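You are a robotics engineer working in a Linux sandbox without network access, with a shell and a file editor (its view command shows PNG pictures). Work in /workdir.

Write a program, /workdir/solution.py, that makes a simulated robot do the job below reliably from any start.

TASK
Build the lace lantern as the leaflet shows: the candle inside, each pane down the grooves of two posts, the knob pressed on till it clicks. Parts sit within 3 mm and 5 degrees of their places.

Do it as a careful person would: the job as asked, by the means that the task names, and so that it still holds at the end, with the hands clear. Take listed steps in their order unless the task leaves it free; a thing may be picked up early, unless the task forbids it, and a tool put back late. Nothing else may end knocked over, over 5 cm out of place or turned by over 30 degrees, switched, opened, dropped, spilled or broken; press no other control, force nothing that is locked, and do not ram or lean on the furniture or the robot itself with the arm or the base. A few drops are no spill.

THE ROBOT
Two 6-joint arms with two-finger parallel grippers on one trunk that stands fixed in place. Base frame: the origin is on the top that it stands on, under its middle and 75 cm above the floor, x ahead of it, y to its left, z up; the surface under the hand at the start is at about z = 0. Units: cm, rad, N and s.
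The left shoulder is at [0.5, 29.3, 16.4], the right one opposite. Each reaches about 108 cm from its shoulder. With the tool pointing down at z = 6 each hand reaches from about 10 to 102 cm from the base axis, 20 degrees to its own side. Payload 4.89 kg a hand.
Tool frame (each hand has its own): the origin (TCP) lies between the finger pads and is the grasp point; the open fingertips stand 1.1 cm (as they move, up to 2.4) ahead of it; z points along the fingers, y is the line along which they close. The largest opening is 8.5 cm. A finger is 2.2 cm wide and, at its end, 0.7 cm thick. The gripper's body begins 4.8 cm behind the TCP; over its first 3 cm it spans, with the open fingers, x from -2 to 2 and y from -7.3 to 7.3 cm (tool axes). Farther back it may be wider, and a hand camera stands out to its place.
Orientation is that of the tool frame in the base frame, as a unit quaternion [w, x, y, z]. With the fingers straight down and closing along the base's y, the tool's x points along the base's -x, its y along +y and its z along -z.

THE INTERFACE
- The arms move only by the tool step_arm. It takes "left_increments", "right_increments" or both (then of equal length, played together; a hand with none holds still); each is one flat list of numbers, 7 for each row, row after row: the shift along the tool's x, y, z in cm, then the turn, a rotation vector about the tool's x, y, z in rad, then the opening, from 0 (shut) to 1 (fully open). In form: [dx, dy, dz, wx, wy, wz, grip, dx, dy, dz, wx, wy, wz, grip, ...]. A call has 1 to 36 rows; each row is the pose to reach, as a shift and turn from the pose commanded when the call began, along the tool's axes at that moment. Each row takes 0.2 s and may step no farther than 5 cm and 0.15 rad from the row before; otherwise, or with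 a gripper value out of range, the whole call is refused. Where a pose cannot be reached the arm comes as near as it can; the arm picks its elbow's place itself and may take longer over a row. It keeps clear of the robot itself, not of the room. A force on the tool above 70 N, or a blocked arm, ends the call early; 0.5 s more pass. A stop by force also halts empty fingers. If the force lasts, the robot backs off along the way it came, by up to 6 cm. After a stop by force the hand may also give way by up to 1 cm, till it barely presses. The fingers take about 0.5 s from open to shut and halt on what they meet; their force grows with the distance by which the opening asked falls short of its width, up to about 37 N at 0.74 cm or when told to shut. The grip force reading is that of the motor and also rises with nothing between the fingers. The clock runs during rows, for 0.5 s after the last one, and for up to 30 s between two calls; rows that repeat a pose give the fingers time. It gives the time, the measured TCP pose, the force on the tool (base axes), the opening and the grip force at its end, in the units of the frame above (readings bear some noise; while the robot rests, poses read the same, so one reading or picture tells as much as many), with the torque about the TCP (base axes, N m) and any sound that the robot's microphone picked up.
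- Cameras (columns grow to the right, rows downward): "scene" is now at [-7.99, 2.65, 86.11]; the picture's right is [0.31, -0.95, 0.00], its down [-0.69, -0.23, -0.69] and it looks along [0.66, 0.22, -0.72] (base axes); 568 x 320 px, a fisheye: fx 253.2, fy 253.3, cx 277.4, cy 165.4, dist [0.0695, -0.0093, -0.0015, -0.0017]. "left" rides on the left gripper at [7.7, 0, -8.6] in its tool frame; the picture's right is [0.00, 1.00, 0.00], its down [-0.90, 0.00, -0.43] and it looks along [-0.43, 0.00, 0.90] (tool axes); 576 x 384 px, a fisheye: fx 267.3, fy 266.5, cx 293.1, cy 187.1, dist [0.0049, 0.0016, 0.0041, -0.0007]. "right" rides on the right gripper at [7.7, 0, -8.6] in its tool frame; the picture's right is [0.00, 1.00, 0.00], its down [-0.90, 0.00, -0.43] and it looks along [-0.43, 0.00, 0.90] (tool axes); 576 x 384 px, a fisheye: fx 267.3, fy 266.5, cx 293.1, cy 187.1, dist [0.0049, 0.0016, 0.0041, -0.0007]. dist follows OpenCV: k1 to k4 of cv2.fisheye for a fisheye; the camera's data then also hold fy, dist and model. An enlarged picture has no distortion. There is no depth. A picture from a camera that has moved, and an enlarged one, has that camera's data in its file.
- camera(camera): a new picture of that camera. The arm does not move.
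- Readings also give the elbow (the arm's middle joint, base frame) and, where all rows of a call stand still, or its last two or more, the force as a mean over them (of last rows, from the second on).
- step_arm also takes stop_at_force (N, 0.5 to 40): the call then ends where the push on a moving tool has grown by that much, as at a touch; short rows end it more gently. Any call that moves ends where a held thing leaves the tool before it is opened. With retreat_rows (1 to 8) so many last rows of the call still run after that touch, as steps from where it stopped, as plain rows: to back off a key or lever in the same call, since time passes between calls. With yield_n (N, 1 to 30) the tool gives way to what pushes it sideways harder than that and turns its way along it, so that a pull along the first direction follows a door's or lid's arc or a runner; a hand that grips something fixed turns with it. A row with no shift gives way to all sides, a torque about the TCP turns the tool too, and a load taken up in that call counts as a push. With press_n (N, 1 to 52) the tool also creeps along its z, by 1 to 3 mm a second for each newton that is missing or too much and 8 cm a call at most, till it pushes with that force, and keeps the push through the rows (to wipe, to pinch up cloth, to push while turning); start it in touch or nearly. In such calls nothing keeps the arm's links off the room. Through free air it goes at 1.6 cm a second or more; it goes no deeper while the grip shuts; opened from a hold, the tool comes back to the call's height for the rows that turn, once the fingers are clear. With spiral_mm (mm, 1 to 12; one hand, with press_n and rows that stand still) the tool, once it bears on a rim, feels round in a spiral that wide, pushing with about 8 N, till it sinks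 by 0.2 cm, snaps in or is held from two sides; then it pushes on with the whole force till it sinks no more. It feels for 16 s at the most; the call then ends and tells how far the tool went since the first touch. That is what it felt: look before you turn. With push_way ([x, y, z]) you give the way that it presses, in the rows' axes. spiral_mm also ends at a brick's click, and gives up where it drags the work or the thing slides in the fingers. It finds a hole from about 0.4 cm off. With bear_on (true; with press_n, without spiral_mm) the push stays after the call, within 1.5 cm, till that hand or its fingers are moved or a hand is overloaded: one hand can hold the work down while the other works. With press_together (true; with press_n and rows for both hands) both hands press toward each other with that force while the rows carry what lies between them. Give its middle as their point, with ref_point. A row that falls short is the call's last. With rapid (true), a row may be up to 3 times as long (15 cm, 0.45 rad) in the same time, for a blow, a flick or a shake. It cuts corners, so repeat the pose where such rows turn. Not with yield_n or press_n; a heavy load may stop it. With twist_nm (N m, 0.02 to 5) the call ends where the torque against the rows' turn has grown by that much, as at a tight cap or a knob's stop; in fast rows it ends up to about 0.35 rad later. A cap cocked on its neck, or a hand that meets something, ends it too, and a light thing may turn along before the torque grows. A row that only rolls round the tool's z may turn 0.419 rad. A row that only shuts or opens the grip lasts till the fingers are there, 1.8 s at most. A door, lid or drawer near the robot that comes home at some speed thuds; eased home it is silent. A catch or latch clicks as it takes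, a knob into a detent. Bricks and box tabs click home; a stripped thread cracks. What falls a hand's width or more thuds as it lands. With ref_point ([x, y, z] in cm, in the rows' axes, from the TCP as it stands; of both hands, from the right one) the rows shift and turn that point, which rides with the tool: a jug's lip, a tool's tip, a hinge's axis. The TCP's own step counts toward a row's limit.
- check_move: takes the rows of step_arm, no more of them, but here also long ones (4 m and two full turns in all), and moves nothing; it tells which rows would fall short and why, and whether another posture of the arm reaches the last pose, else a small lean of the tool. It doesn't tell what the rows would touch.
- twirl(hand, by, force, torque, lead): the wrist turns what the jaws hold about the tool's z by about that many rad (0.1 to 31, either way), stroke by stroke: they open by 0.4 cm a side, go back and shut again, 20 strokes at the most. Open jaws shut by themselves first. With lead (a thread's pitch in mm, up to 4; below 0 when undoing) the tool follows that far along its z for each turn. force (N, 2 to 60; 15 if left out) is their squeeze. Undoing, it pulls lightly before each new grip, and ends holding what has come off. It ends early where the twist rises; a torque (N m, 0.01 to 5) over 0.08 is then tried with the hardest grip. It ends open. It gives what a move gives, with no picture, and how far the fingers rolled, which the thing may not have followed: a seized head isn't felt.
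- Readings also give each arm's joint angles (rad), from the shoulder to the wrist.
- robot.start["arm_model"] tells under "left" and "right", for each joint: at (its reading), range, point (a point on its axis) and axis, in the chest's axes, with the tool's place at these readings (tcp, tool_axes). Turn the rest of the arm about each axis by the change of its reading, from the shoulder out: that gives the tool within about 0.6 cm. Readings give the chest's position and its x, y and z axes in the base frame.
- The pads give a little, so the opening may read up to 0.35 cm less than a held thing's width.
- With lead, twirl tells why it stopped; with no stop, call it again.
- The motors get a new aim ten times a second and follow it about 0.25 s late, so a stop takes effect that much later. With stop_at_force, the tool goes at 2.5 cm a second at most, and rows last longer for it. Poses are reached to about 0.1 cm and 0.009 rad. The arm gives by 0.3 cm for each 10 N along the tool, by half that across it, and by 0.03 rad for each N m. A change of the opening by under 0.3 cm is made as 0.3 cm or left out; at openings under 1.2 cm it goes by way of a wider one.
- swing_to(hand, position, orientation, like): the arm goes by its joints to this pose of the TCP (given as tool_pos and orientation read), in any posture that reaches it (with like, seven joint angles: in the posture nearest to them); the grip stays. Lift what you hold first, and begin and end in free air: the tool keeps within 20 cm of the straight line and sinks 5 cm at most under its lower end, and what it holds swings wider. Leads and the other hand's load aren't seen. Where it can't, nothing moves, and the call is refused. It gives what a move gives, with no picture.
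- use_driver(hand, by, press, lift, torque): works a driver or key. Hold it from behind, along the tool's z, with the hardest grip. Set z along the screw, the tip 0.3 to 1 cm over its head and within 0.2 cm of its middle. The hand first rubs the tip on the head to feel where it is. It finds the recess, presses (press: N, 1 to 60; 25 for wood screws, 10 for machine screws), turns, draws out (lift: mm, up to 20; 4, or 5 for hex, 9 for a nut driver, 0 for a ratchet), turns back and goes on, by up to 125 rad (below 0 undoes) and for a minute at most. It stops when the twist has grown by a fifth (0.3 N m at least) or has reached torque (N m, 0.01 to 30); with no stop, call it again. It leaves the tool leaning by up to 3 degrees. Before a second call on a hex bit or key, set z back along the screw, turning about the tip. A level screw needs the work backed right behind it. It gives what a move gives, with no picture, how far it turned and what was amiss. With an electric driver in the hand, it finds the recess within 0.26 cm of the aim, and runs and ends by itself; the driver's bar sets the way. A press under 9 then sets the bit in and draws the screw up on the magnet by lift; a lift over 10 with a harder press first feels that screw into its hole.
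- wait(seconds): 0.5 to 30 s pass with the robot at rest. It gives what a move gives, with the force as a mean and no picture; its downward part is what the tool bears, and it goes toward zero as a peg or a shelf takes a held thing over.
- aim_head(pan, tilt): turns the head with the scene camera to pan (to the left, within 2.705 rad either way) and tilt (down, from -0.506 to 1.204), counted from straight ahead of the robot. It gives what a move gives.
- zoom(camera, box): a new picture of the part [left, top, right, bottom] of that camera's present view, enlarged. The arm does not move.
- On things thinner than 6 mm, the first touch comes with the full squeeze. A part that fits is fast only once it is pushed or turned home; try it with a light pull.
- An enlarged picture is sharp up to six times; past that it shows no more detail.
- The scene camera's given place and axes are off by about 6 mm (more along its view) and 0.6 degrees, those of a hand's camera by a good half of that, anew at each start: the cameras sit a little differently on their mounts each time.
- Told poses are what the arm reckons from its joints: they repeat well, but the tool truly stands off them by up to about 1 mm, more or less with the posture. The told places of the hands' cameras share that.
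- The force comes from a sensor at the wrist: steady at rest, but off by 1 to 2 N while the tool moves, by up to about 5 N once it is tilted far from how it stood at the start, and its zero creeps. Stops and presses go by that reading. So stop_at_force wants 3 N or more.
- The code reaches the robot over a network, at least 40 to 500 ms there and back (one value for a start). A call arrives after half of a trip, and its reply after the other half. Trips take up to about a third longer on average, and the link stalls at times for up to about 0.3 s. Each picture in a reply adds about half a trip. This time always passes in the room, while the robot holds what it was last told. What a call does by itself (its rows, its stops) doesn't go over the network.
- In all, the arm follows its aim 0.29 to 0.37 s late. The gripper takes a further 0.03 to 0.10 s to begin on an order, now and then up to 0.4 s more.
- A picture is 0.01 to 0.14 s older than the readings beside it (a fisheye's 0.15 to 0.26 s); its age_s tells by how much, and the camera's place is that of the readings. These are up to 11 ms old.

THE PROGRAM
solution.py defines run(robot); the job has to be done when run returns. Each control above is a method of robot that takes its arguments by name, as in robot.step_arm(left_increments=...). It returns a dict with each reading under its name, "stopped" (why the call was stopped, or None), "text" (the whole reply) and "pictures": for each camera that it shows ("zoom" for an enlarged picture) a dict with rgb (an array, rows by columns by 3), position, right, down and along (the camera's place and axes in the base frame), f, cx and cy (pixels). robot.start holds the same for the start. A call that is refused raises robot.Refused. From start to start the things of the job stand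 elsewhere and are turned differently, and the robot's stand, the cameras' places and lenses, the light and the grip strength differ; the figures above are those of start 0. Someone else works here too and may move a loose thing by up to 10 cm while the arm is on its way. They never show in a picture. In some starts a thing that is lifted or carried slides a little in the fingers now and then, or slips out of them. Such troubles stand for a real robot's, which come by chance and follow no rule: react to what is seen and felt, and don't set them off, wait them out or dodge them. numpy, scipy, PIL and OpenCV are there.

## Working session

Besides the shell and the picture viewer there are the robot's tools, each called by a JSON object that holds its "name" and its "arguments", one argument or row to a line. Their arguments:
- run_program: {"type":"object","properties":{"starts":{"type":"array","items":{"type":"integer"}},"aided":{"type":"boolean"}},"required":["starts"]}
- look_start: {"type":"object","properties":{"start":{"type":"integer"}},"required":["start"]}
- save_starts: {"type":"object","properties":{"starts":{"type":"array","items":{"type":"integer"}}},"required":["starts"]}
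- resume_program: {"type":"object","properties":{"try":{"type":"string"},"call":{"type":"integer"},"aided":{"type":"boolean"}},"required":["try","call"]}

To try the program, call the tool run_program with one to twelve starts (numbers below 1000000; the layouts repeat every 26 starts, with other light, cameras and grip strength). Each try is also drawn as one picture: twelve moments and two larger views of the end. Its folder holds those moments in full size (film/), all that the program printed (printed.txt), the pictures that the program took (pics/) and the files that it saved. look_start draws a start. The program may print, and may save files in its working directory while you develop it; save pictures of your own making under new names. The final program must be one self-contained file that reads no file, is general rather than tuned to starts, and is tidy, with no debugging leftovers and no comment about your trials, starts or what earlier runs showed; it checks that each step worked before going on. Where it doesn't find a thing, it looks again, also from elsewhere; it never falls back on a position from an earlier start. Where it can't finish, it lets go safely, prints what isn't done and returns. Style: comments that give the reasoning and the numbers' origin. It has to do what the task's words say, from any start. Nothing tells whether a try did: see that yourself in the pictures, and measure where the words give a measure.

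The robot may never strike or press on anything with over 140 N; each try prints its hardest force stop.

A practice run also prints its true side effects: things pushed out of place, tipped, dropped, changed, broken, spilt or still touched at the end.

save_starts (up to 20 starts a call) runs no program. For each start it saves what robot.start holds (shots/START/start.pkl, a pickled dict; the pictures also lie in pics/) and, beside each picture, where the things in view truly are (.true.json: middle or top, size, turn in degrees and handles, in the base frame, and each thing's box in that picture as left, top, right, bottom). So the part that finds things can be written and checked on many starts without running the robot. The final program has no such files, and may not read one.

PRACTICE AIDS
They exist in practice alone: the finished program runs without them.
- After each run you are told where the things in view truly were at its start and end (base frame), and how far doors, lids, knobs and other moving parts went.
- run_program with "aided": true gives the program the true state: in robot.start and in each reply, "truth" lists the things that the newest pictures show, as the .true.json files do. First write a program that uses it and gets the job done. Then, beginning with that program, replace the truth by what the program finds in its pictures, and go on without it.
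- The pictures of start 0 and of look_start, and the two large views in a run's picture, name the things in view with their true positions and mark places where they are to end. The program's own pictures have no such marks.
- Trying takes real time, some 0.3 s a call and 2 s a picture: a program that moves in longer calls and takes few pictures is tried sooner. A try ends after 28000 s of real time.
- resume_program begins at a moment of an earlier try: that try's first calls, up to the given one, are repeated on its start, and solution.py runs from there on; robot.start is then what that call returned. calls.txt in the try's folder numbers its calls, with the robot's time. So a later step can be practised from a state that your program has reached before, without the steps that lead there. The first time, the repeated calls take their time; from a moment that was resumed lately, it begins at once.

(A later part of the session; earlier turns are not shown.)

```bash
cd /workdir/dev; cat p6_arm.py
```

```text
# --------------------------------------------------------------------------
# The robot: arms and cameras
# --------------------------------------------------------------------------

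class Trouble(Exception):
    """A step didn't go as planned; the robot looks again and has another go."""


class Stuck(Exception):
    """The job can't go on."""


# The camera mast between the arms: foot, bracket, leaning pole, head, and the stretch that elbows must give a wide berth.
MAST = [rod(np.zeros(3), 6 * UP, 4.6), block((-10, -2.8, 6), (7.4, 2.8, 11.5)),
        rod(np.array([0.0, 0, 11]), np.array([-10.0, 0, 83]), 4.5), rod(np.array([-9.0, 0, 83]), np.array([-9.0, 0, 88]), 9.0),
        rod(np.array([-7.0, 0, 38]), np.array([-9.0, 0, 56]), 7.0)]


class Arm:
    def __init__(self, robot, name):
        self.robot, self.name = robot, name
        root = np.add(robot.start["chest position"], robot.start["arm_model"][name]["point"][0])
        self.linkage = Linkage(1 if name == "right" else -1, root)
        self.note(robot.start)
        self.aim = self.T                   # the pose last commanded, from which rows are counted
        self.opening = self.width           # the opening asked of the fingers
        self.load, self.hold = None, None   # the piece in the hand and its pose in the tool frame
        self.grasp = self.first_hold = self.held_width = self.partner = self.camera = None
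        self.heard = ""                     # sounds picked up during its moves

    def note(self, reply):
        w, x, y, z = reply[self.name + "_orientation"]
        self.T = pose(reply[self.name + "_tool_pos"], Rotation.from_quat([x, y, z, w]).as_rotvec())
        self.q = np.delete(reply[self.name + "_joint angles"], 2)
        self.width = reply[self.name + "_width"]
        self.force = np.array(reply[self.name + "_contact_force"])
        self.reply = reply

    def rows(self, poses):
        grip = min(self.opening / FULL_OPENING, 1.0)
        steps = [inverse(self.aim) @ T for T in poses]
        return {self.name + "_increments": [float(v) for T in steps for v in (*T[:3, 3], *turn_of(T), grip)]}

    def play(self, poses, checked=False, **options):
        """Runs one row for each pose. Returns why the robot stopped short, if it did."""
        poses = list(poses)
        while poses:
            # A call takes 36 rows, and its turns have to stay under half a turn.
            turned = np.cumsum([0] + [np.linalg.norm(turn_of(inverse(a) @ b)) for a, b in zip(poses, poses[1:36])])
            count = int(np.sum(turned < 2.8))
            try:
                if checked and not self.can(poses[:count]):
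                    raise Trouble(f"the {self.name} arm can't take that way")
                self.note(self.robot.step_arm(**self.rows(poses[:count]), **options))
            except self.robot.Refused as refusal:
                raise Trouble(f"a move was refused ({refusal})") from None
            self.reckon([self.aim, *poses[:count]])
            self.heard += f" {self.reply.get('heard', '')}"
            if self.load:
                self.mind_load()
            if self.reply["stopped"]:
                return self.reply["stopped"]
            poses = poses[count:]
        return None

    def mind_load(self):
        """Keeps track of the part in the hand. If it slips out, the fingers may yet catch a thin tip on its top."""
        piece = self.load
        piece.T = self.T @ self.hold
        if self.width > 0.6 * self.held_width and "left the tool" not in (self.reply["stopped"] or ""):
            return
        self.note(self.robot.wait(seconds=1.0))
        print(f"   slipped, width {self.width}")
        if self.width < 0.15:
            piece.astray, self.load = True, None
            raise Trouble(f"the {piece.kind.name} left the fingers")
        if self.width < 0.6 * self.held_width:
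            # The kit's tips are about 1 cm tall; the next look at the hand measures how far it has really sunk.
            sunk = piece.points()[:, 2].max() - carry(self.T, fingertip(self.width) * UP)[2] - 0.8
            piece.T, self.held_width = shifted(piece.T, -sunk * UP), self.width
            self.hold = inverse(self.T) @ piece.T
        raise Trouble(f"the {piece.kind.name} has slid in the fingers")

    def reckon(self, poses):
        """Keeps track of the commanded pose. The tool comes to rest within 1 mm of it, now on this side
        and now on that, so a single reading only nudges the estimate."""
        if self.reply["stopped"]:
            way = np.vstack([between(a, b, 12) for a, b in zip(poses, poses[1:])])
            poses = [way[np.linalg.norm(way[:, :3, 3] - self.T[:3, 3], axis=1).argmin()]]
        off = inverse(poses[-1]) @ self.T
        near = np.linalg.norm(off[:3, 3]) < 0.3 and np.linalg.norm(turn_of(off)) < 0.02
        reset = "now the measured" in (self.reply["stopped"] or "")
        self.aim = between(poses[-1], self.T, 6)[1] if near and not reset else self.T

    def follow(self, legs):
        """Travels along legs of joint rows, easing into and out of each."""
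        pace, poses = 3.5 if self.load else 4.5, []
        for leg in legs:
            way = self.linkage.chain(leg)[0]
            # Rows needed: within the limits of 5 cm and 0.15 rad, and with no joint turning much faster.
            effort = np.cumsum([0] + [max(np.linalg.norm(b[:3, 3] - a[:3, 3]) / pace,
                                          np.linalg.norm(turn_of(inverse(a) @ b)) / 0.135, np.abs(turn).max() / 0.16)
                                      for a, b, turn in zip(way, way[1:], np.diff(leg, axis=0))])
            if effort[-1] > 0.01:
                count = int(np.ceil(effort[-1])) + 2
                speed = np.minimum(np.minimum(np.arange(count, 0, -1), np.arange(count) + 1) / 3, 1)
                marks = np.cumsum(speed) / speed.sum() * effort[-1]
                poses += list(self.linkage.chain(np.column_stack([np.interp(marks, effort, j) for j in leg.T]))[0])
        if poses:
            self.expect(self.play(poses, checked=True), poses[-1])

    def can(self, poses):
        """Whether the controller, which also keeps the robot clear of itself, would follow these poses."""
        rows = self.rows(poses)
        turns = np.reshape(rows[self.name + "_increments"], (-1, 7))[:, 3:6]
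        jumps = np.flatnonzero(np.linalg.norm(np.diff(turns, axis=0), axis=1) > 3)
        rows = self.rows(poses[:jumps[0] + 1]) if len(jumps) else rows
        return "fall short" not in self.robot.check_move(**rows)["text"]

    def expect(self, stopped, T):
        if stopped or np.linalg.norm(self.T[:3, 3] - T[:3, 3]) > 1.5:
            raise Trouble(f"the {self.name} arm stopped short ({stopped})")

    def line(self, T, pace):
        move = inverse(self.aim) @ T
        rows = max(np.linalg.norm(move[:3, 3]) / pace, np.linalg.norm(turn_of(move)) / 0.08)
        return list(between(self.aim, T, 2 + int(rows))[1:])

    def go(self, T, pace=2.0):
        """A straight move, at `pace` cm a row, and a row at rest for the arm to settle."""
        self.expect(self.play(self.line(T, pace) + [T]), T)

    def feel(self, T, force, pace):
        """A straight move that ends at a touch. Returns whether it did."""
        return bool(self.play(self.line(T, pace), stop_at_force=force))

    def grip(self, opening):
        self.opening = opening
        self.play([self.aim])

    def screens(self):
        """The arm as it hides things from another camera."""
        middles, radii = self.linkage.spheres(self.q, hand_spheres(self.width))
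        feet = [self.linkage.root * (1, 1, share) for share in (0, 0.3, 0.6, 1.1)]
        return Balls(np.vstack([middles[0], feet]), np.r_[radii + 0.5, np.full(4, 7.4)])

    def own_screens(self):
        """The arm as it hides things from its own camera: its inner links, the palm, and each finger's pad and links."""
        balls, tip, half = self.screens(), fingertip(self.width), self.width / 2
        inner = np.r_[:sum(LINK_SPHERES[:3]), -4:0]
        screens = [Balls(balls.middles[inner], balls.radii[inner]), Solid.box((-2, -4, -9), (1.5, 4, -5.3)).moved(self.T)]
        for T in (self.T, self.T @ pose(turn=(0, 0, np.pi))):
            screens += [Solid.box((-1.15, half + 0.03, tip - 3.9), (1.15, half + 1.1, tip + 0.05)).moved(T),
                        Solid.box((-2.0, half + 0.3, -9), (2.0, 7.5, tip - 3.6)).moved(T)]
        return screens


class Camera:
    """The head's camera, or that of `arm`."""

    def __init__(self, robot, name, arms, arm=None):
        self.robot, self.name, self.arms, self.arm = robot, name, arms, arm
        self.mount = np.eye(4)      # how it truly sits, from how it is told to
        self.trust = 0.0            # how well that explains the pictures of the fingers, from 0 to 1
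        self.in_tool = inverse(arm.T) @ View(robot.start["pictures"][name]).told if arm else None
        self.table = None
        self.wide = self.dress(robot.start["pictures"][name])
        self.table = self.wide.table = table_colour(self.wide)

    def dress(self, picture):
        if self.arm:
            # The told places of tool and camera each err by 1 mm with the posture, but the two are fixed together.
            picture = {**picture, "position": (self.arm.T @ self.in_tool)[:3, 3]}
        view = View(picture, self.mount)
        view.table = self.table
        view.screens = [arm.screens() for arm in self.arms if arm is not self.arm]
        view.screens += self.arm.own_screens() if self.arm else []
        view.screens += [Balls(np.linspace((0, 0, 0), (-8, 0, 66), 16), np.full(16, 4.6)),
                         Solid.box((-10, -2.8, 6), (7.4, 2.8, 11.5))]
        return view

    def picture(self):
        self.wide = self.dress(self.robot.camera(camera=self.name)["pictures"][self.name])
        return self.wide

    def lens(self, T):
        """The wide view's geometry with the tool at T."""
        self.wide.told = T @ self.in_tool
        self.wide.remount(self.mount)
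        return self.wide

    def zoom(self, points, margin):
        """An enlarged picture of these points, with `margin` cm around them."""
        wide = self.lens(self.arm.T) if self.arm else self.wide
        pixels = wide.project(points)
        edge = margin * wide.pixels_per_cm(points.mean(0)) + 6
        middle = np.clip((pixels.min(0) + pixels.max(0)) / 2, 48, wide.size - 48)
        # Under 96 px, a box is enlarged beyond the six times that add detail.
        half = np.clip((pixels.max(0) - pixels.min(0)) / 2 + edge, 48, 230)
        box = np.r_[np.maximum(middle - half, 0), np.minimum(middle + half, wide.size)]
        return self.robot.zoom(camera=self.name, box=[int(v) for v in box])["pictures"]["zoom"]

    def enlarge(self, points, margin):
        return self.dress(self.zoom(points, margin))

    def calibrate(self):
        """Finds how a hand's camera truly sits, from pictures of the wide open fingers.

        It is told only within some 4 mm, and sockets take a post from 1.5 mm off."""
        T, pads = self.arm.T, Piece(PADS, self.arm.T)
        both = View(self.zoom(pads.points(), 0.3))
        locate([pads], both, T, (0.9, 0.9, 0.9, 0, 0, 0), (), (0, 0, 0, 0.01, 0.01, 0.01))
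        self.mount = inverse(both.told) @ T @ inverse(pads.T) @ both.told
        points = PADS.shape.points
        views = [View(self.zoom(carry(T, points[side * points[:, 1] > 0]), 0.4)) for side in (-1, 1)]

        def place(x):
            for view in views:
                view.remount(pose(x[:3], x[3:]))
            return [T, T]

        x = np.r_[self.mount[:3, 3], turn_of(self.mount)]
        for spread in (4, 2, 1):
            place(x)
            matches = [Match(view, PADS.shape, T, 2 * spread + 2) for view in views]
            x, _ = settle(matches, place, x, [0.5] * 3 + [0.01] * 3, spread)
        self.mount = pose(x[:3], x[3:])
        self.trust = min(match.misfit(T, 2.0)[1].mean() for match in matches)
```

```bash
cd /workdir/dev; cat p7_room.py
```

```text
# --------------------------------------------------------------------------
# The room: what stands where, how to find it, and how to get about
# --------------------------------------------------------------------------

def points_of(pieces):
    return np.vstack([piece.points() for piece in pieces])


class Room:
    def __init__(self, robot):
        self.robot = robot
        self.arms = [Arm(robot, "left"), Arm(robot, "right")]
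        for arm, partner in zip(self.arms, self.arms[::-1]):
            arm.partner, arm.camera = partner, Camera(robot, arm.name, self.arms, arm)
        self.head = Camera(robot, "scene", self.arms)
        self.pieces = []
        # Large things come first: once found, they rule out false hunches for the small ones.
        self.missing = [stock(kind, np.eye(4)) for kind in (LEAFLET, BASE, FRAME, RACK, BOARD, ROOF, CANDLE, CUP, KNOB)]
        self.wood = np.zeros(TABLE.shape[:2], np.float32)
        self.seen = np.zeros(TABLE.shape[:2], bool)
        self.corner = None
        self.unsure = []        # groups seen only in part or by the head's camera, which errs by up to 2 cm
        self.doubted = []       # where a thing was thought to be, and wasn't
        self.ghost = []         # the boxes of the thing being looked for: it may be there after all
        self.chance = np.random.default_rng(0)

    def all(self, kind):
        return [piece for piece in self.pieces if piece.kind is kind]

    def others(self, pieces):
        return [piece for piece in self.pieces if piece not in pieces]

    def group(self, piece):
        """What moves along if the piece is moved: its holder, and then the parts in that."""
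        holder = piece.holder or piece
        return [holder] + [other for other in self.pieces if other.holder is holder]

    def lantern(self):
        return self.group(self.all(BASE)[0])

    def middle(self):
        """The middle of all that has been found, or at first a spot before the robot."""
        return np.mean([piece.T[:2, 3] for piece in self.pieces] or [(30, 0)], 0)

    def area(self, points=TABLE):
        """Which points lie over the table and within the arms' reach. It ends at the walls and just behind the arms."""
        local, roots = (carry(inverse(self.corner), p) for p in (points, [arm.linkage.root for arm in self.arms]))
        inside = (local[..., 0] < 0) & (local[..., 1] > 0) & (local[..., 0] > roots[:, 0].min() - 8)
        return inside & (np.linalg.norm(points - (20, 0, 0), axis=-1) < 72)

    # ---- looking for things

    def survey(self):
        """Calibrates the hands' cameras and takes a first look with the head's."""
        for arm in self.arms:
            arm.camera.calibrate()
        # This tilt takes in the table from the arms' feet to the top of the leaflet.
        self.robot.aim_head(pan=0.0, tilt=1.1)
        self.scan(self.head)

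    def scan(self, camera):
        """Looks for all that is missing in one wide picture, and checks each hunch in an enlarged one."""
        view = camera.picture()
        for group in list(self.unsure) if camera.arm else ():
            if self.in_plain_view(group, view):
                self.forget(group)
                if not self.try_at(group, camera, 5 if group[0].kind is RACK else 2.5):
                    self.doubted.append(group[0].T[:2, 3])
                    self.seen[:] = False
        free = uncovered(view, self.pieces)
        wood = (2 * view.colour("wood") - 1).astype(np.float32) * free
        self.wood += sample(wood, view.project(TABLE)) * (TABLE[..., 0] > 0)
        self.corner = table_corner(self.wood)
        for group in list(self.missing):
            for T in hunches(group, view, free, self.area()):
                move_together(group, T @ inverse(group[0].T))
                # Colour alone may be a slot off on a rack or board, and some way off on the leaflet.
                if self.try_at(group, camera, 5 if group[0].kind in (RACK, BOARD, LEAFLET) else 2):
                    free = uncovered(view, self.pieces)
                    break
        self.mark_seen(view)

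    def in_plain_view(self, group, view):
        """Whether a view shows enough of a group, and steeply enough, to tell where it stands."""
        points, needed = points_of(group), 0.5 if group[0].kind is LEAFLET else 0.8
        shown = view.shows(points, screens_of(self.others(group))).mean()
        return shown > needed and unit(view.eye - points.mean(0))[2] > 0.55

    def mark_seen(self, view):
        """A cell counts as seen when a thing on it, some 4 cm across, would have shown."""
        self.seen |= cv2.erode(sample(uncovered(view, self.all(LEAFLET)), view.project(TABLE)), np.ones((9, 9))) > 0.5

    def try_at(self, group, camera, reach):
        """Whether a missing group lies within `reach` cm of its poses; if so, it is entered where it is."""
        for _ in range(2):
            hunch, view = group[0].T, camera.enlarge(points_of(group), reach + 0.5)
            fit = locate_standing(group, view, reach, self.pieces)
            # At the rim of the search, a better fit may lie just beyond it.
            if fit < 0.35 or np.linalg.norm((group[0].T - hunch)[:3, 3]) < 0.7 * reach:
                break
            self.lay_flat(group)
        # The edges have to agree; colour, which a glint can spoil, makes up for a middling fit. Other round
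        # yellow things fit the cup by up to 0.5, and a place where a close look has failed needs more still.
        doubted = any(np.linalg.norm(group[0].T[:2, 3] - spot) < 3 for spot in self.doubted)
        least = 0.54 if group[0].kind is CUP or doubted and group[0].kind is not KNOB else 0.45
        print(f"   try {group[0].kind.name} {camera.name} fit {fit:.2f} plain {self.in_plain_view(group, view)} at {group[0].T[:2, 3]}")
        if fit < least or fit < 0.58 and fit + 0.4 * coloured(group, view, self.pieces) < 0.68:
            return False
        self.lay_flat(group)
        if not (camera.arm and self.in_plain_view(group, view)):
            self.unsure.append(group)
        self.enter(group)
        return True

    def enter(self, group):
        self.pieces, self.ghost = self.pieces + group, []
        self.missing.remove(group)

    def search(self, spot=None):
        """Looks from new places with the hands' cameras until everything has been seen well, first of all
        near `spot`. What no such look takes in is left to the close look before it is handled."""
        views = []
        for look in range(16):
            # A loose part that shows nowhere upright may have been tipped over, and is left to `seek`.
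            for group in list(self.missing) if look > (13 if spot is None else 3) else ():
                if group[0].kind in STEP_OF:
                    group[0].T, group[0].astray = level(*(self.middle() if spot is None else spot), 0), True
                    self.enter(group)
            if not self.missing and (not self.unsure or look > 7):
                break
            if look in (6, 11):
                self.seen[:] = False        # a glint may have disguised it: look at everything from other sides
            with contextlib.suppress(Trouble):
                camera = self.new_vantage(spot, views[-2:])
                self.scan(camera)
                views.append(camera.wide.eye)
            if self.missing and look % 2:
                self.scan(self.head)
        self.unsure = []
        if self.missing:
            raise Stuck("can't find the " + " or the ".join(group[0].kind.name for group in self.missing))

    def new_vantage(self, spot, earlier):
        """Moves a hand's camera to where it shows much of what is unsure and of the table not yet seen,
        if possible away from the `earlier` places. Returns that camera."""
        cells = TABLE[::6, ::6][(self.area() & ~self.seen & bool(self.missing or not self.unsure))[::6, ::6]]
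        middle = self.middle() if spot is None else spot
        worth = np.exp(-np.linalg.norm(cells[:, :2] - middle, axis=1) / (20 if spot is None else 8))
        worth *= 3 / max(worth.sum(), 1e-9)
        corners = [list(itertools.product(*zip(points.min(0), points.max(0)))) for points in map(points_of, self.unsure)]
        targets = np.vstack([cells, *corners])
        # The shoulders sweep low enough to hit posts and panes, so they hardly turn till those are found.
        turn = 1.3 if self.all(BOARD) and self.all(RACK) else 0.02
        options = []
        for arm in self.arms:
            clearance, home = self.clearance(arm), arm.q
            allowed = np.minimum(clearance.spare(home), 0)
            for _ in range(150):
                lean, dip, swivel = self.chance.uniform((-0.7, -0.5, 1.1), (0.6, 0.5, 2.0))
                elbow = self.chance.uniform(1.1, 1.9) - lean
                q = np.array([home[0] + self.chance.uniform(-turn, turn), lean, elbow, lean + elbow - dip, swivel,
                              self.chance.uniform(-2.8, 2.8)])
                (T,), _ = arm.linkage.chain(q)
                # Above the leaflet's height the hand is also clear of what isn't known yet.
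                if T[2, 3] < 31 or arm.linkage.leeway(q) < 0 or np.any(clearance.spare(q) < allowed - 0.1):
                    continue
                lens = arm.camera.lens(T)
                balls, radii = arm.linkage.spheres(q, hand_spheres(arm.width)[2:])
                apart = np.r_[:sum(LINK_SPHERES[:4]), sum(LINK_SPHERES):len(radii)]
                lens.screens = [Balls(balls[0, apart], radii[apart] + 1), arm.partner.screens()]
                shown = lens.shows(targets, screens_of(self.all(LEAFLET))) & (unit(lens.eye - targets)[:, 2] > 0.6)
                gain = worth @ shown[:len(cells)] + np.sum(shown[len(cells):].reshape(-1, 8).mean(1) ** 4)
                fresh = min([np.linalg.norm((lens.eye - eye)[:2]) / 30 for eye in earlier] + [1])
                options.append((fresh * gain / (1 + 0.08 * np.abs(q - home).sum()), arm, clearance, q))
        for _, arm, clearance, q in sorted(options, key=lambda option: -option[0])[:25]:
            legs = clearance.route(arm.q, q, 10)
            if legs:
                with contextlib.suppress(Trouble):
                    arm.follow(legs)
                    return arm.camera
        raise Trouble("no arm can move to look")

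    def refind(self, group, camera):
        """Finds pieces that aren't where they were thought to be, beginning with the camera at hand."""
        self.doubted.append(group[0].T[:2, 3])
        self.forget(group)
        self.seen[:] = False
        if not self.try_at(group, camera, 11):
            self.scan(camera)
        if self.missing:
            self.scan(self.head)
        self.search(self.doubted[-1])

    def forget(self, group):
        self.pieces, self.ghost = self.others(group), [b for piece in group for b in piece.blocks()]
        self.unsure = [other for other in self.unsure if other[0] is not group[0]]
        self.missing.append(group)

    def seek(self, piece, camera):
        """Finds a part that may have fallen and lie any way up: by its colour, then by its edges from two
        sides. The first look is with `camera`, where that is. Returns the camera that had the last look."""
        kind, others, spot = piece.kind, self.others([piece]), piece.middle()[:2]
        heights, wide, close, wrong = relief(others), [], [], []

        def allowed(points):
            apart = [np.linalg.norm(points - middle, axis=1) > 3 for middle in wrong]
            return np.all([self.area(points), *apart], axis=0)

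        def guesses(looks):
            return [Piece(kind, T) for T in tumbled_hunches(kind, looks, heights, spot, allowed, self.chance)]

        self.seen[:] = False
        for look in range(14):
            if look:
                camera = self.new_vantage(spot, [view.eye for view, _ in wide[-2:]])
            view = camera.picture()
            wide.append((view, unexplained(view, kind, others, self.area)))
            rough = guesses(wide[-1:])
            if not rough:
                self.mark_seen(view)
                continue
            spot, self.seen[:] = rough[0].middle()[:2], False
            view = camera.enlarge(rough[0].points(), 3)
            close.append((view, unexplained(view, kind, others, self.area)))
            close = [(view, votes) for view, votes in close if view.shows(rough[0].points()).mean() > 0.6]
            better = guesses(close[-2:]) if len(close) > 1 else []
            fit, T = likeliest(better, [view for view, _ in close[-2:]], others, self.chance) if better else (0, None)
            print(f"   seek {kind.name} close {len(close)} fit {fit:.2f} {_fmt(rough[0].T)} {T is not None and _fmt(T)}")
            if fit > 0.42:
                # A round part is given the spin at which its y is level, so that the fingers can close along it.
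                piece.T = T if kind.period else T @ level(0, 0, 0, np.arctan2(T[2, 1], T[2, 0]))
                return camera
            if len(close) > 3:
                wrong, close = wrong + [rough[0].middle()], []
        raise Stuck(f"can't find the {kind.name} again")

    # ---- getting about

    def obstacles(self, arm, without=(), partner=True):
        walls = [block((0, -50, -5), (50, 250, 150), self.corner), block((-250, -50, -5), (50, 0, 150), self.corner)]
        blocks = [block((-100, -150, -10), (150, 150, 0)), *walls, *MAST, arm.partner.linkage.foot, *self.ghost]
        blocks += [b for piece in self.pieces if piece not in without and piece is not arm.load for b in piece.blocks()]
        return blocks + (arm.partner.linkage.blocks(arm.partner.q) if partner else [])

    def clearance(self, arm, extra=()):
        """For travel as things stand."""
        load = carry(arm.hold, arm.load.kind.points) if arm.load else np.zeros((0, 3))
        widths = [arm.width] if arm.load else [arm.width, arm.opening]
        return Clearance(arm.linkage, self.obstacles(arm) + list(extra), widths, TRAVEL_MARGIN, load)

    def route(self, arm, goal, insist):
        """An arm's way to a posture, or None. If it may `insist`, the other arm is first moved off that way."""
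        clearance = self.clearance(arm)
        legs = clearance.route(arm.q, goal, 150 if insist else 60)
        if legs is None and insist:
            clearance.boxes = Boxes(self.obstacles(arm, partner=False))
            legs = clearance.route(arm.q, goal)
            if legs:
                self.make_way(arm.partner, np.vstack(legs), insist=False)
        return legs

    def travel(self, arm, T):
        goal = arm.linkage.joints(T)
        legs = None if goal is None else self.route(arm, goal[0], True)
        if legs is None:
            raise Trouble(f"the {arm.name} arm has no clear way")
        arm.follow(legs)

    def make_way(self, arm, path, extra=(), insist=True):
        """Moves an idle arm off the joint rows `path` that its partner is to take, and off the boxes `extra`."""
        middles, radii = arm.partner.linkage.spheres(path[::1 + len(path) // 150], hand_spheres(FULL_OPENING))

        def gap(q):
            return (Boxes(arm.linkage.blocks(q)).distances(middles).min(axis=(0, 2)) - radii).min()

        parked = self.clearance(arm, extra)
        if gap(arm.q) > 4 and not (extra and parked.spare(arm.q)[..., -1 - len(extra):-1].min() < 0):
            return
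        parked.boxes, options = Boxes(self.obstacles(arm, partner=False) + list(extra)), []
        for heading, lean, bend in itertools.product(np.arange(-1.6, 2.85, 0.2), (-0.75, -0.45, -0.1, 0.25),
                                                     (1.2, 1.5, 1.8)):
            for roll in (arm.q[5], 0.0):
                q = np.array([heading, lean, bend - lean, bend, np.pi / 2, roll])
                if arm.linkage.chain(q)[0][0, 2, 3] > 29 and arm.linkage.leeway(q) > 0 and parked.spare(q).min() > 0:
                    if gap(q) > 2:
                        options.append((4 * max(9 - gap(q), 0) + np.abs(q - arm.q) @ (3, 2, 2, 0, 0, 0.5), q))
                    break
        postures, now = [q for _, q in sorted(options, key=lambda option: option[0])], self.clearance(arm)
        # Where the arms bar each other's ways, the other one has to step aside first.
        tries = [(q, False) for q in postures if now.spare(q).min() > 0][:30] + [(q, True) for q in postures[:6] * insist]
        for q, firmly in tries:
            with contextlib.suppress(Trouble):
                legs = self.route(arm, q, firmly)
                if legs:
                    return arm.follow(legs)
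        raise Trouble(f"the {arm.name} arm can't make way")

    @staticmethod
    def lay_flat(pieces):
        """Sets a group back onto the table top, which a fit in one picture lets it leave a little."""
        T = pieces[0].T
        move_together(pieces, level(*T[:2, 3], 0, yaw_of(T)) @ inverse(T))
```

```bash
cd /workdir/dev; cat p8_plan.py
```

```text
# --------------------------------------------------------------------------
# Planning: which arm takes which part, how, and to which seat
# --------------------------------------------------------------------------

class Grasp:
    """The tool's pose T in a part's frame. The pinch lies `reach` ahead of the TCP, and the fingertips
    `bite` beyond it. Drawn back by `back`, the fingertips are 1.5 cm clear of the part."""

    def __init__(self, kind, width, pinch, lean, bite, cost):
        self.reach, self.lean, self.cost = fingertip(width) - bite, lean, cost
        self.T = pinch @ fingers_down((0, 0, 0), 0, lean) @ pose((0, 0, -self.reach))
        x, _, z = carry(inverse(self.T), kind.points).T
        self.back = fingertip(width) - z[np.abs(x) < 3].min() + 1.5
        self.fits = z[np.abs(x) < 2.2].min() > -3.5         # the palm keeps clear of the part


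def bite_within(depth, lean):
    """How far leaning fingertips may go past the pinch without getting more than `depth` below it.
    A leaning pad dips one corner, which is 1.1 cm out and rounded by 0.4 cm."""
    return min(depth, 0.4 + (depth - 0.4 - 0.7 * abs(np.sin(lean))) / np.cos(lean))


STEEPEST = 1.05     # leaning farther than 60 degrees, the wrist comes down to the table


class Step:
    """One picture of the leaflet: how its parts are taken and where they go.

    pinches: points between the pads, in the part's frame; floor: how far down the part the fingertips go;
    width: the part's width there; gap: the open fingers' room on each side; rise: the lift that frees it
    from its store; hover: the height over its seat at which it is lined up; entered: the height under which
    it can only be in its guide; seats: its poses in the base's frame, with all turns that count as the same."""

    def __init__(self, kind, pinches, floor, width, gap, rise, hover, entered, seats):
        self.kind, self.pinches, self.width, self.rise, self.seats = kind, pinches, width, rise, seats
        self.hover, self.entered, self.depth = hover, entered, pinches[0][2, 3] - floor
        self.opening = min(width + 2 * gap, FULL_OPENING)
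        # The more the pads lean, the less surely they hold; leaning below 0, the camera also gets a grazing view.
        self.upright = [Grasp(kind, width, pinch, lean, bite_within(self.depth, lean), max(16 * lean, -24 * lean))
                        for pinch in pinches for lean in (0, -0.25, 0.25, -0.5, 0.5, -0.8, 0.8)]

    def grasps(self, T):
        """The grasps for a part at T. If it has fallen over, the fingers close about level and stay 1.5 mm
        over what it lies on; turning the hand about their closing line then brings it upright."""
        if tilt_of(T) < 0.6:
            return self.upright
        grasps, bottom = [], carry(T, self.kind.shape.points)[:, 2].min()
        pinches = self.pinches if self.kind.period else turns(24, self.pinches[0])
        for pinch, lean in itertools.product(pinches, np.arange(-2.6, 2.7, 0.2)):
            tool = T @ pinch @ fingers_down((0, 0, 0), 0, lean)
            slant, skew = np.pi - tilt_of(tool), abs(tool[2, 1])
            depth = tool[2, 3] - bottom - 0.15 - skew * (self.opening / 2 + 0.45)       # for the lower finger
            bite = min(bite_within(depth, np.arctan2(tool[2, 0], -tool[2, 2])), self.depth)
            if skew < 0.3 and slant < STEEPEST and bite > 0.35:
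                grasps.append(Grasp(self.kind, self.width, pinch, lean, bite, 16 * (max(abs(lean), slant) + skew)))
        return [grasp for grasp in grasps if grasp.fits]


def turns(count, T=np.eye(4)):
    return [level(0, 0, 0, 2 * np.pi * index / count) @ T for index in range(count)]


def raised(z):
    return pose((0, 0, z))


STEPS = [
    Step(CUP, turns(12, raised(1.4)), floor=0.66, width=4.8, gap=1.2, rise=3, hover=1.5, entered=0.36,
         seats=turns(12, raised(1.65))),
    Step(CANDLE, turns(12, raised(3.1)), floor=1.4, width=3.8, gap=1.2, rise=3, hover=2.3, entered=0.6,
         seats=turns(12, raised(2.4))),
    Step(POST, turns(4, raised(11.6)), floor=9.7, width=1.8, gap=0.9, rise=4, hover=2.5, entered=0.8,
         seats=turns(4, pose((-PITCH, -PITCH, 0.7)))),
    Step(PANE, turns(2, raised(10.0)), floor=8.1, width=0.3, gap=0.85, rise=5, hover=13.7, entered=4.0,
         seats=[T @ flip for T in turns(4, pose((0, -PITCH, BASE_TOP))) for flip in turns(2)]),
    Step(FRAME, [T @ flip for T in turns(4, pose((0, PITCH, 0.8))) for flip in turns(2)], floor=0.13, width=2.6,
         gap=1.1, rise=3, hover=2.2, entered=0.5, seats=turns(4, raised(POST_TOP))),
    Step(ROOF, turns(8, raised(5.3)), floor=4.25, width=2.6, gap=1.2, rise=3, hover=2.0, entered=0.45,
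         seats=turns(4, raised(14.5))),
    Step(KNOB, turns(12, raised(2.0)), floor=0.5, width=2.75, gap=1.2, rise=3, hover=2.0, entered=0.55,
         seats=turns(12, raised(20.5))),
]
STEP_OF = {step.kind: step for step in STEPS}
FAR = 7.0       # the first look at a part is from this much farther back, to take in its surroundings
ABOVE = 3.0     # and the first look at its seat from this much above the hover, in case it has slid down


class Seat:
    """Where a part is to be put: at `place` in the frame of `holder`, or with none, on the bare table."""

    def __init__(self, holder, place, hover):
        self.holder, self.place, self.hover = holder, place, hover

    def pose(self):
        return self.holder.T @ self.place if self.holder else self.place

    def suited(self, kind, grasp):
        """On the table, a part that the hand can't turn fully upright is set on its edge, to settle from there."""
        if self.holder or -0.9 < grasp.lean < STEEPEST:
            return self
        excess = grasp.lean - np.clip(grasp.lean, -0.65, STEEPEST)       # below 0, the camera hangs under the hand
        T = self.place @ pose(turn=-excess * grasp.T[:3, 1])
        return Seat(None, shifted(T, -carry(T, kind.shape.points)[:, 2].min() * UP), self.hover)


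class Plan:
    """`path` holds the joint rows that the arm will pass, for the other arm to keep off."""

    def __init__(self, arm, piece, grasp, seat, path):
        self.arm, self.piece, self.grasp, self.seat, self.path = arm, piece, grasp, seat, path
        self.step = STEP_OF[piece.kind]

    def likeness(self, arm, piece, grasp, seat):
        """What it costs to try again with this much in common, if this plan has failed."""
        return (arm is self.arm) * (3 + 2 * (piece is self.piece) + 3 * np.allclose(grasp.T, self.grasp.T) +
                                    3 * np.allclose(seat.place, self.seat.place))


class Planner:
    def __init__(self, room):
        self.room = room
        self.builders, self.last_arm = room.arms, None
        self.failed = []            # the plans that have failed since the last success

    def loose(self, step):
        return [piece for piece in self.room.all(step.kind) if not piece.built_in()]

    def free_seats(self, step, holder):
        if holder.kind is BASE:
            places, hover = step.seats, step.hover
        else:
            places, hover = [place @ T for place in holder.kind.holds[1] for T in turns(4 if step.kind is POST else 2)], step.rise - 1.5
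        taken = [piece.place[:3, 3] for piece in self.room.group(holder)[1:] if piece.kind is step.kind]
        return [Seat(holder, place, hover) for place in places
                if not any(np.allclose(place[:3, 3], spot) for spot in taken)]

    def pickups(self, arm, piece, blocks):
        """The grasps by which an arm can take a piece, or already holds it, with their costs and joint rows."""
        step = STEP_OF[piece.kind]
        if arm.load:
            arm.grasp.T = inverse(arm.hold)
            return [(arm.grasp, 0, arm.q[None])] if arm.load is piece else []
        clearance, found = Clearance(arm.linkage, blocks, [step.width, step.opening], 0.08), []
        for grasp in step.grasps(piece.T):
            T = piece.T @ grasp.T
            cost, rows = clearance.rating([T @ raised(-grasp.back - FAR), T @ raised(-grasp.back), T,
                                           shifted(T, step.rise * UP)])
            if rows is not None:
                found.append((grasp, cost + grasp.cost, rows))
        return found

    def plan(self, arms, pieces, seats, extra=()):
        """The easiest way for one of the arms to take one of the pieces to one of the seats, or None.

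        While it picks up, it also keeps off the boxes `extra`."""
        options = []
        for arm, piece in itertools.product(arms, pieces):
            step, rated = STEP_OF[piece.kind], {}
            blocks = self.room.obstacles(arm, [piece], partner=False)
            clearance = Clearance(arm.linkage, blocks, [step.width, step.opening], 0.08)
            for (grasp, cost, pick), seat in itertools.product(self.pickups(arm, piece, blocks + list(extra)), seats):
                seat = seat.suited(piece.kind, grasp)
                T = seat.pose() @ grasp.T
                key = tuple(np.rint(100 * T).ravel())
                if key not in rated:
                    rated[key] = clearance.rating([shifted(T, z * UP) for z in (seat.hover + ABOVE, seat.hover / 2, 0)])
                put_cost, put = rated[key]
                if put is not None:
                    # Turning the wrist and changing arms take time.
                    effort = abs(put[0, 5] - pick[0, 5]) + np.abs(pick[0] - arm.q) @ (1, 1, 1, 0, 0, 1)
                    total = cost + put_cost + 0.3 * effort + 3 * (arm is not self.last_arm)
                    total += sum(plan.likeness(arm, piece, grasp, seat) for plan in self.failed)
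                    options.append((total, arm, piece, grasp, seat, blocks, pick, put))
        options.sort(key=lambda option: option[0])
        for _, arm, piece, grasp, seat, blocks, pick, put in options[:40]:
            load, width = carry(inverse(grasp.T), piece.kind.points), STEP_OF[piece.kind].width
            legs = Clearance(arm.linkage, blocks, [width], TRAVEL_MARGIN, load).route(pick[-1], put[0], 40)
            if legs:
                return Plan(arm, piece, grasp, seat, np.vstack([pick, *legs, put]))
        return None

    def to_lantern(self, step, arms, extra=()):
        seats = self.free_seats(step, self.room.all(BASE)[0])
        return self.plan([arm for arm in arms if arm in self.builders], self.loose(step), seats, extra)

    def rehearse(self):
        """Plans the whole build. Returns the plans, and the pieces for which there is none."""
        before = [(piece, piece.T, piece.holder, piece.place) for piece in self.room.pieces]
        plans, awkward, last_arm, base = [], [], self.last_arm, self.room.all(BASE)[0]
        for step in STEPS:
            for _ in self.loose(step):
                plan = self.to_lantern(step, self.builders)
                if plan:
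                    plans.append(plan)
                    plan.piece.seat(base, plan.seat.place)
                    self.last_arm = plan.arm
                else:
                    awkward.append(self.loose(step)[0])
                    awkward[-1].seat(base, self.free_seats(step, base)[0].place)
        for piece, *state in before:
            piece.T, piece.holder, piece.place = state
        self.last_arm = last_arm
        return plans, awkward

    def finished_lantern(self):
        T = self.room.all(BASE)[0].T
        return [block((-6.5, -6.5, 0), (6.5, 6.5, 16.5), T), block((-3, -3, 0), (3, 3, 24), T)]

    def bare_spots(self, piece):
        """Places on the table with room for a piece: the roomiest first, and those on its way to the lantern."""
        room, radius = self.room, np.linalg.norm(piece.kind.points[:, :2], axis=1).max()
        bare = cv2.blur((room.wood > 0).astype(np.float32), (int(2 * (radius + 1) / CELL),) * 2) > 0.93
        spots = TABLE[::5, ::5][(bare & room.area())[::5, ::5]]
        fixtures = [b for other in room.others([piece]) for b in other.blocks()] + MAST[:2]
        gaps = Boxes(fixtures + [arm.linkage.foot for arm in room.arms]).distances(spots + 2 * UP).min(1) - radius
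        halfway = (piece.T + room.all(BASE)[0].T)[:3, 3] / 2
        costs = 3 * np.maximum(6 - gaps, 0) + 0.2 * np.linalg.norm(spots - halfway, axis=1)
        return [spots[index] for index in np.argsort(costs) if gaps[index] > 1.5]

    def handy_spots(self, piece):
        """The bare spots from which a building arm can take a piece on; last those where its hand has to lean much."""
        arms, home, awkward = self.room.arms, piece.T, []
        loads = [arm.load for arm in arms]
        for spot in self.bare_spots(piece):
            piece.T, arms[0].load, arms[1].load = level(*spot, yaw_of(home)), None, None
            rest = self.to_lantern(STEP_OF[piece.kind], self.builders, self.finished_lantern())
            piece.T, arms[0].load, arms[1].load = home, *loads
            if rest and abs(rest.grasp.lean) < 0.3:
                yield spot
            elif rest:
                awkward.append(spot)
        yield from awkward

    def relay(self, piece, arms, onward=True):
        """A plan that puts a piece down where, if `onward`, a building arm can take it up again."""
        room, step = self.room, STEP_OF[piece.kind]
        stores = [other for other in room.pieces if other.kind.holds[0] is piece.kind]
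        if stores:
            return None if piece.holder in stores else self.plan(arms, [piece], self.free_seats(step, stores[0]))
        if not any(self.pickups(arm, piece, room.obstacles(arm, [piece], partner=False)) for arm in arms):
            return None
        for spot in itertools.islice(self.handy_spots(piece) if onward else self.bare_spots(piece), 80):
            plan = self.plan(arms, [piece], [Seat(None, level(*spot, yaw_of(piece.T)) @ T, 1.5) for T in turns(12)])
            if plan:
                return plan
        return None
```

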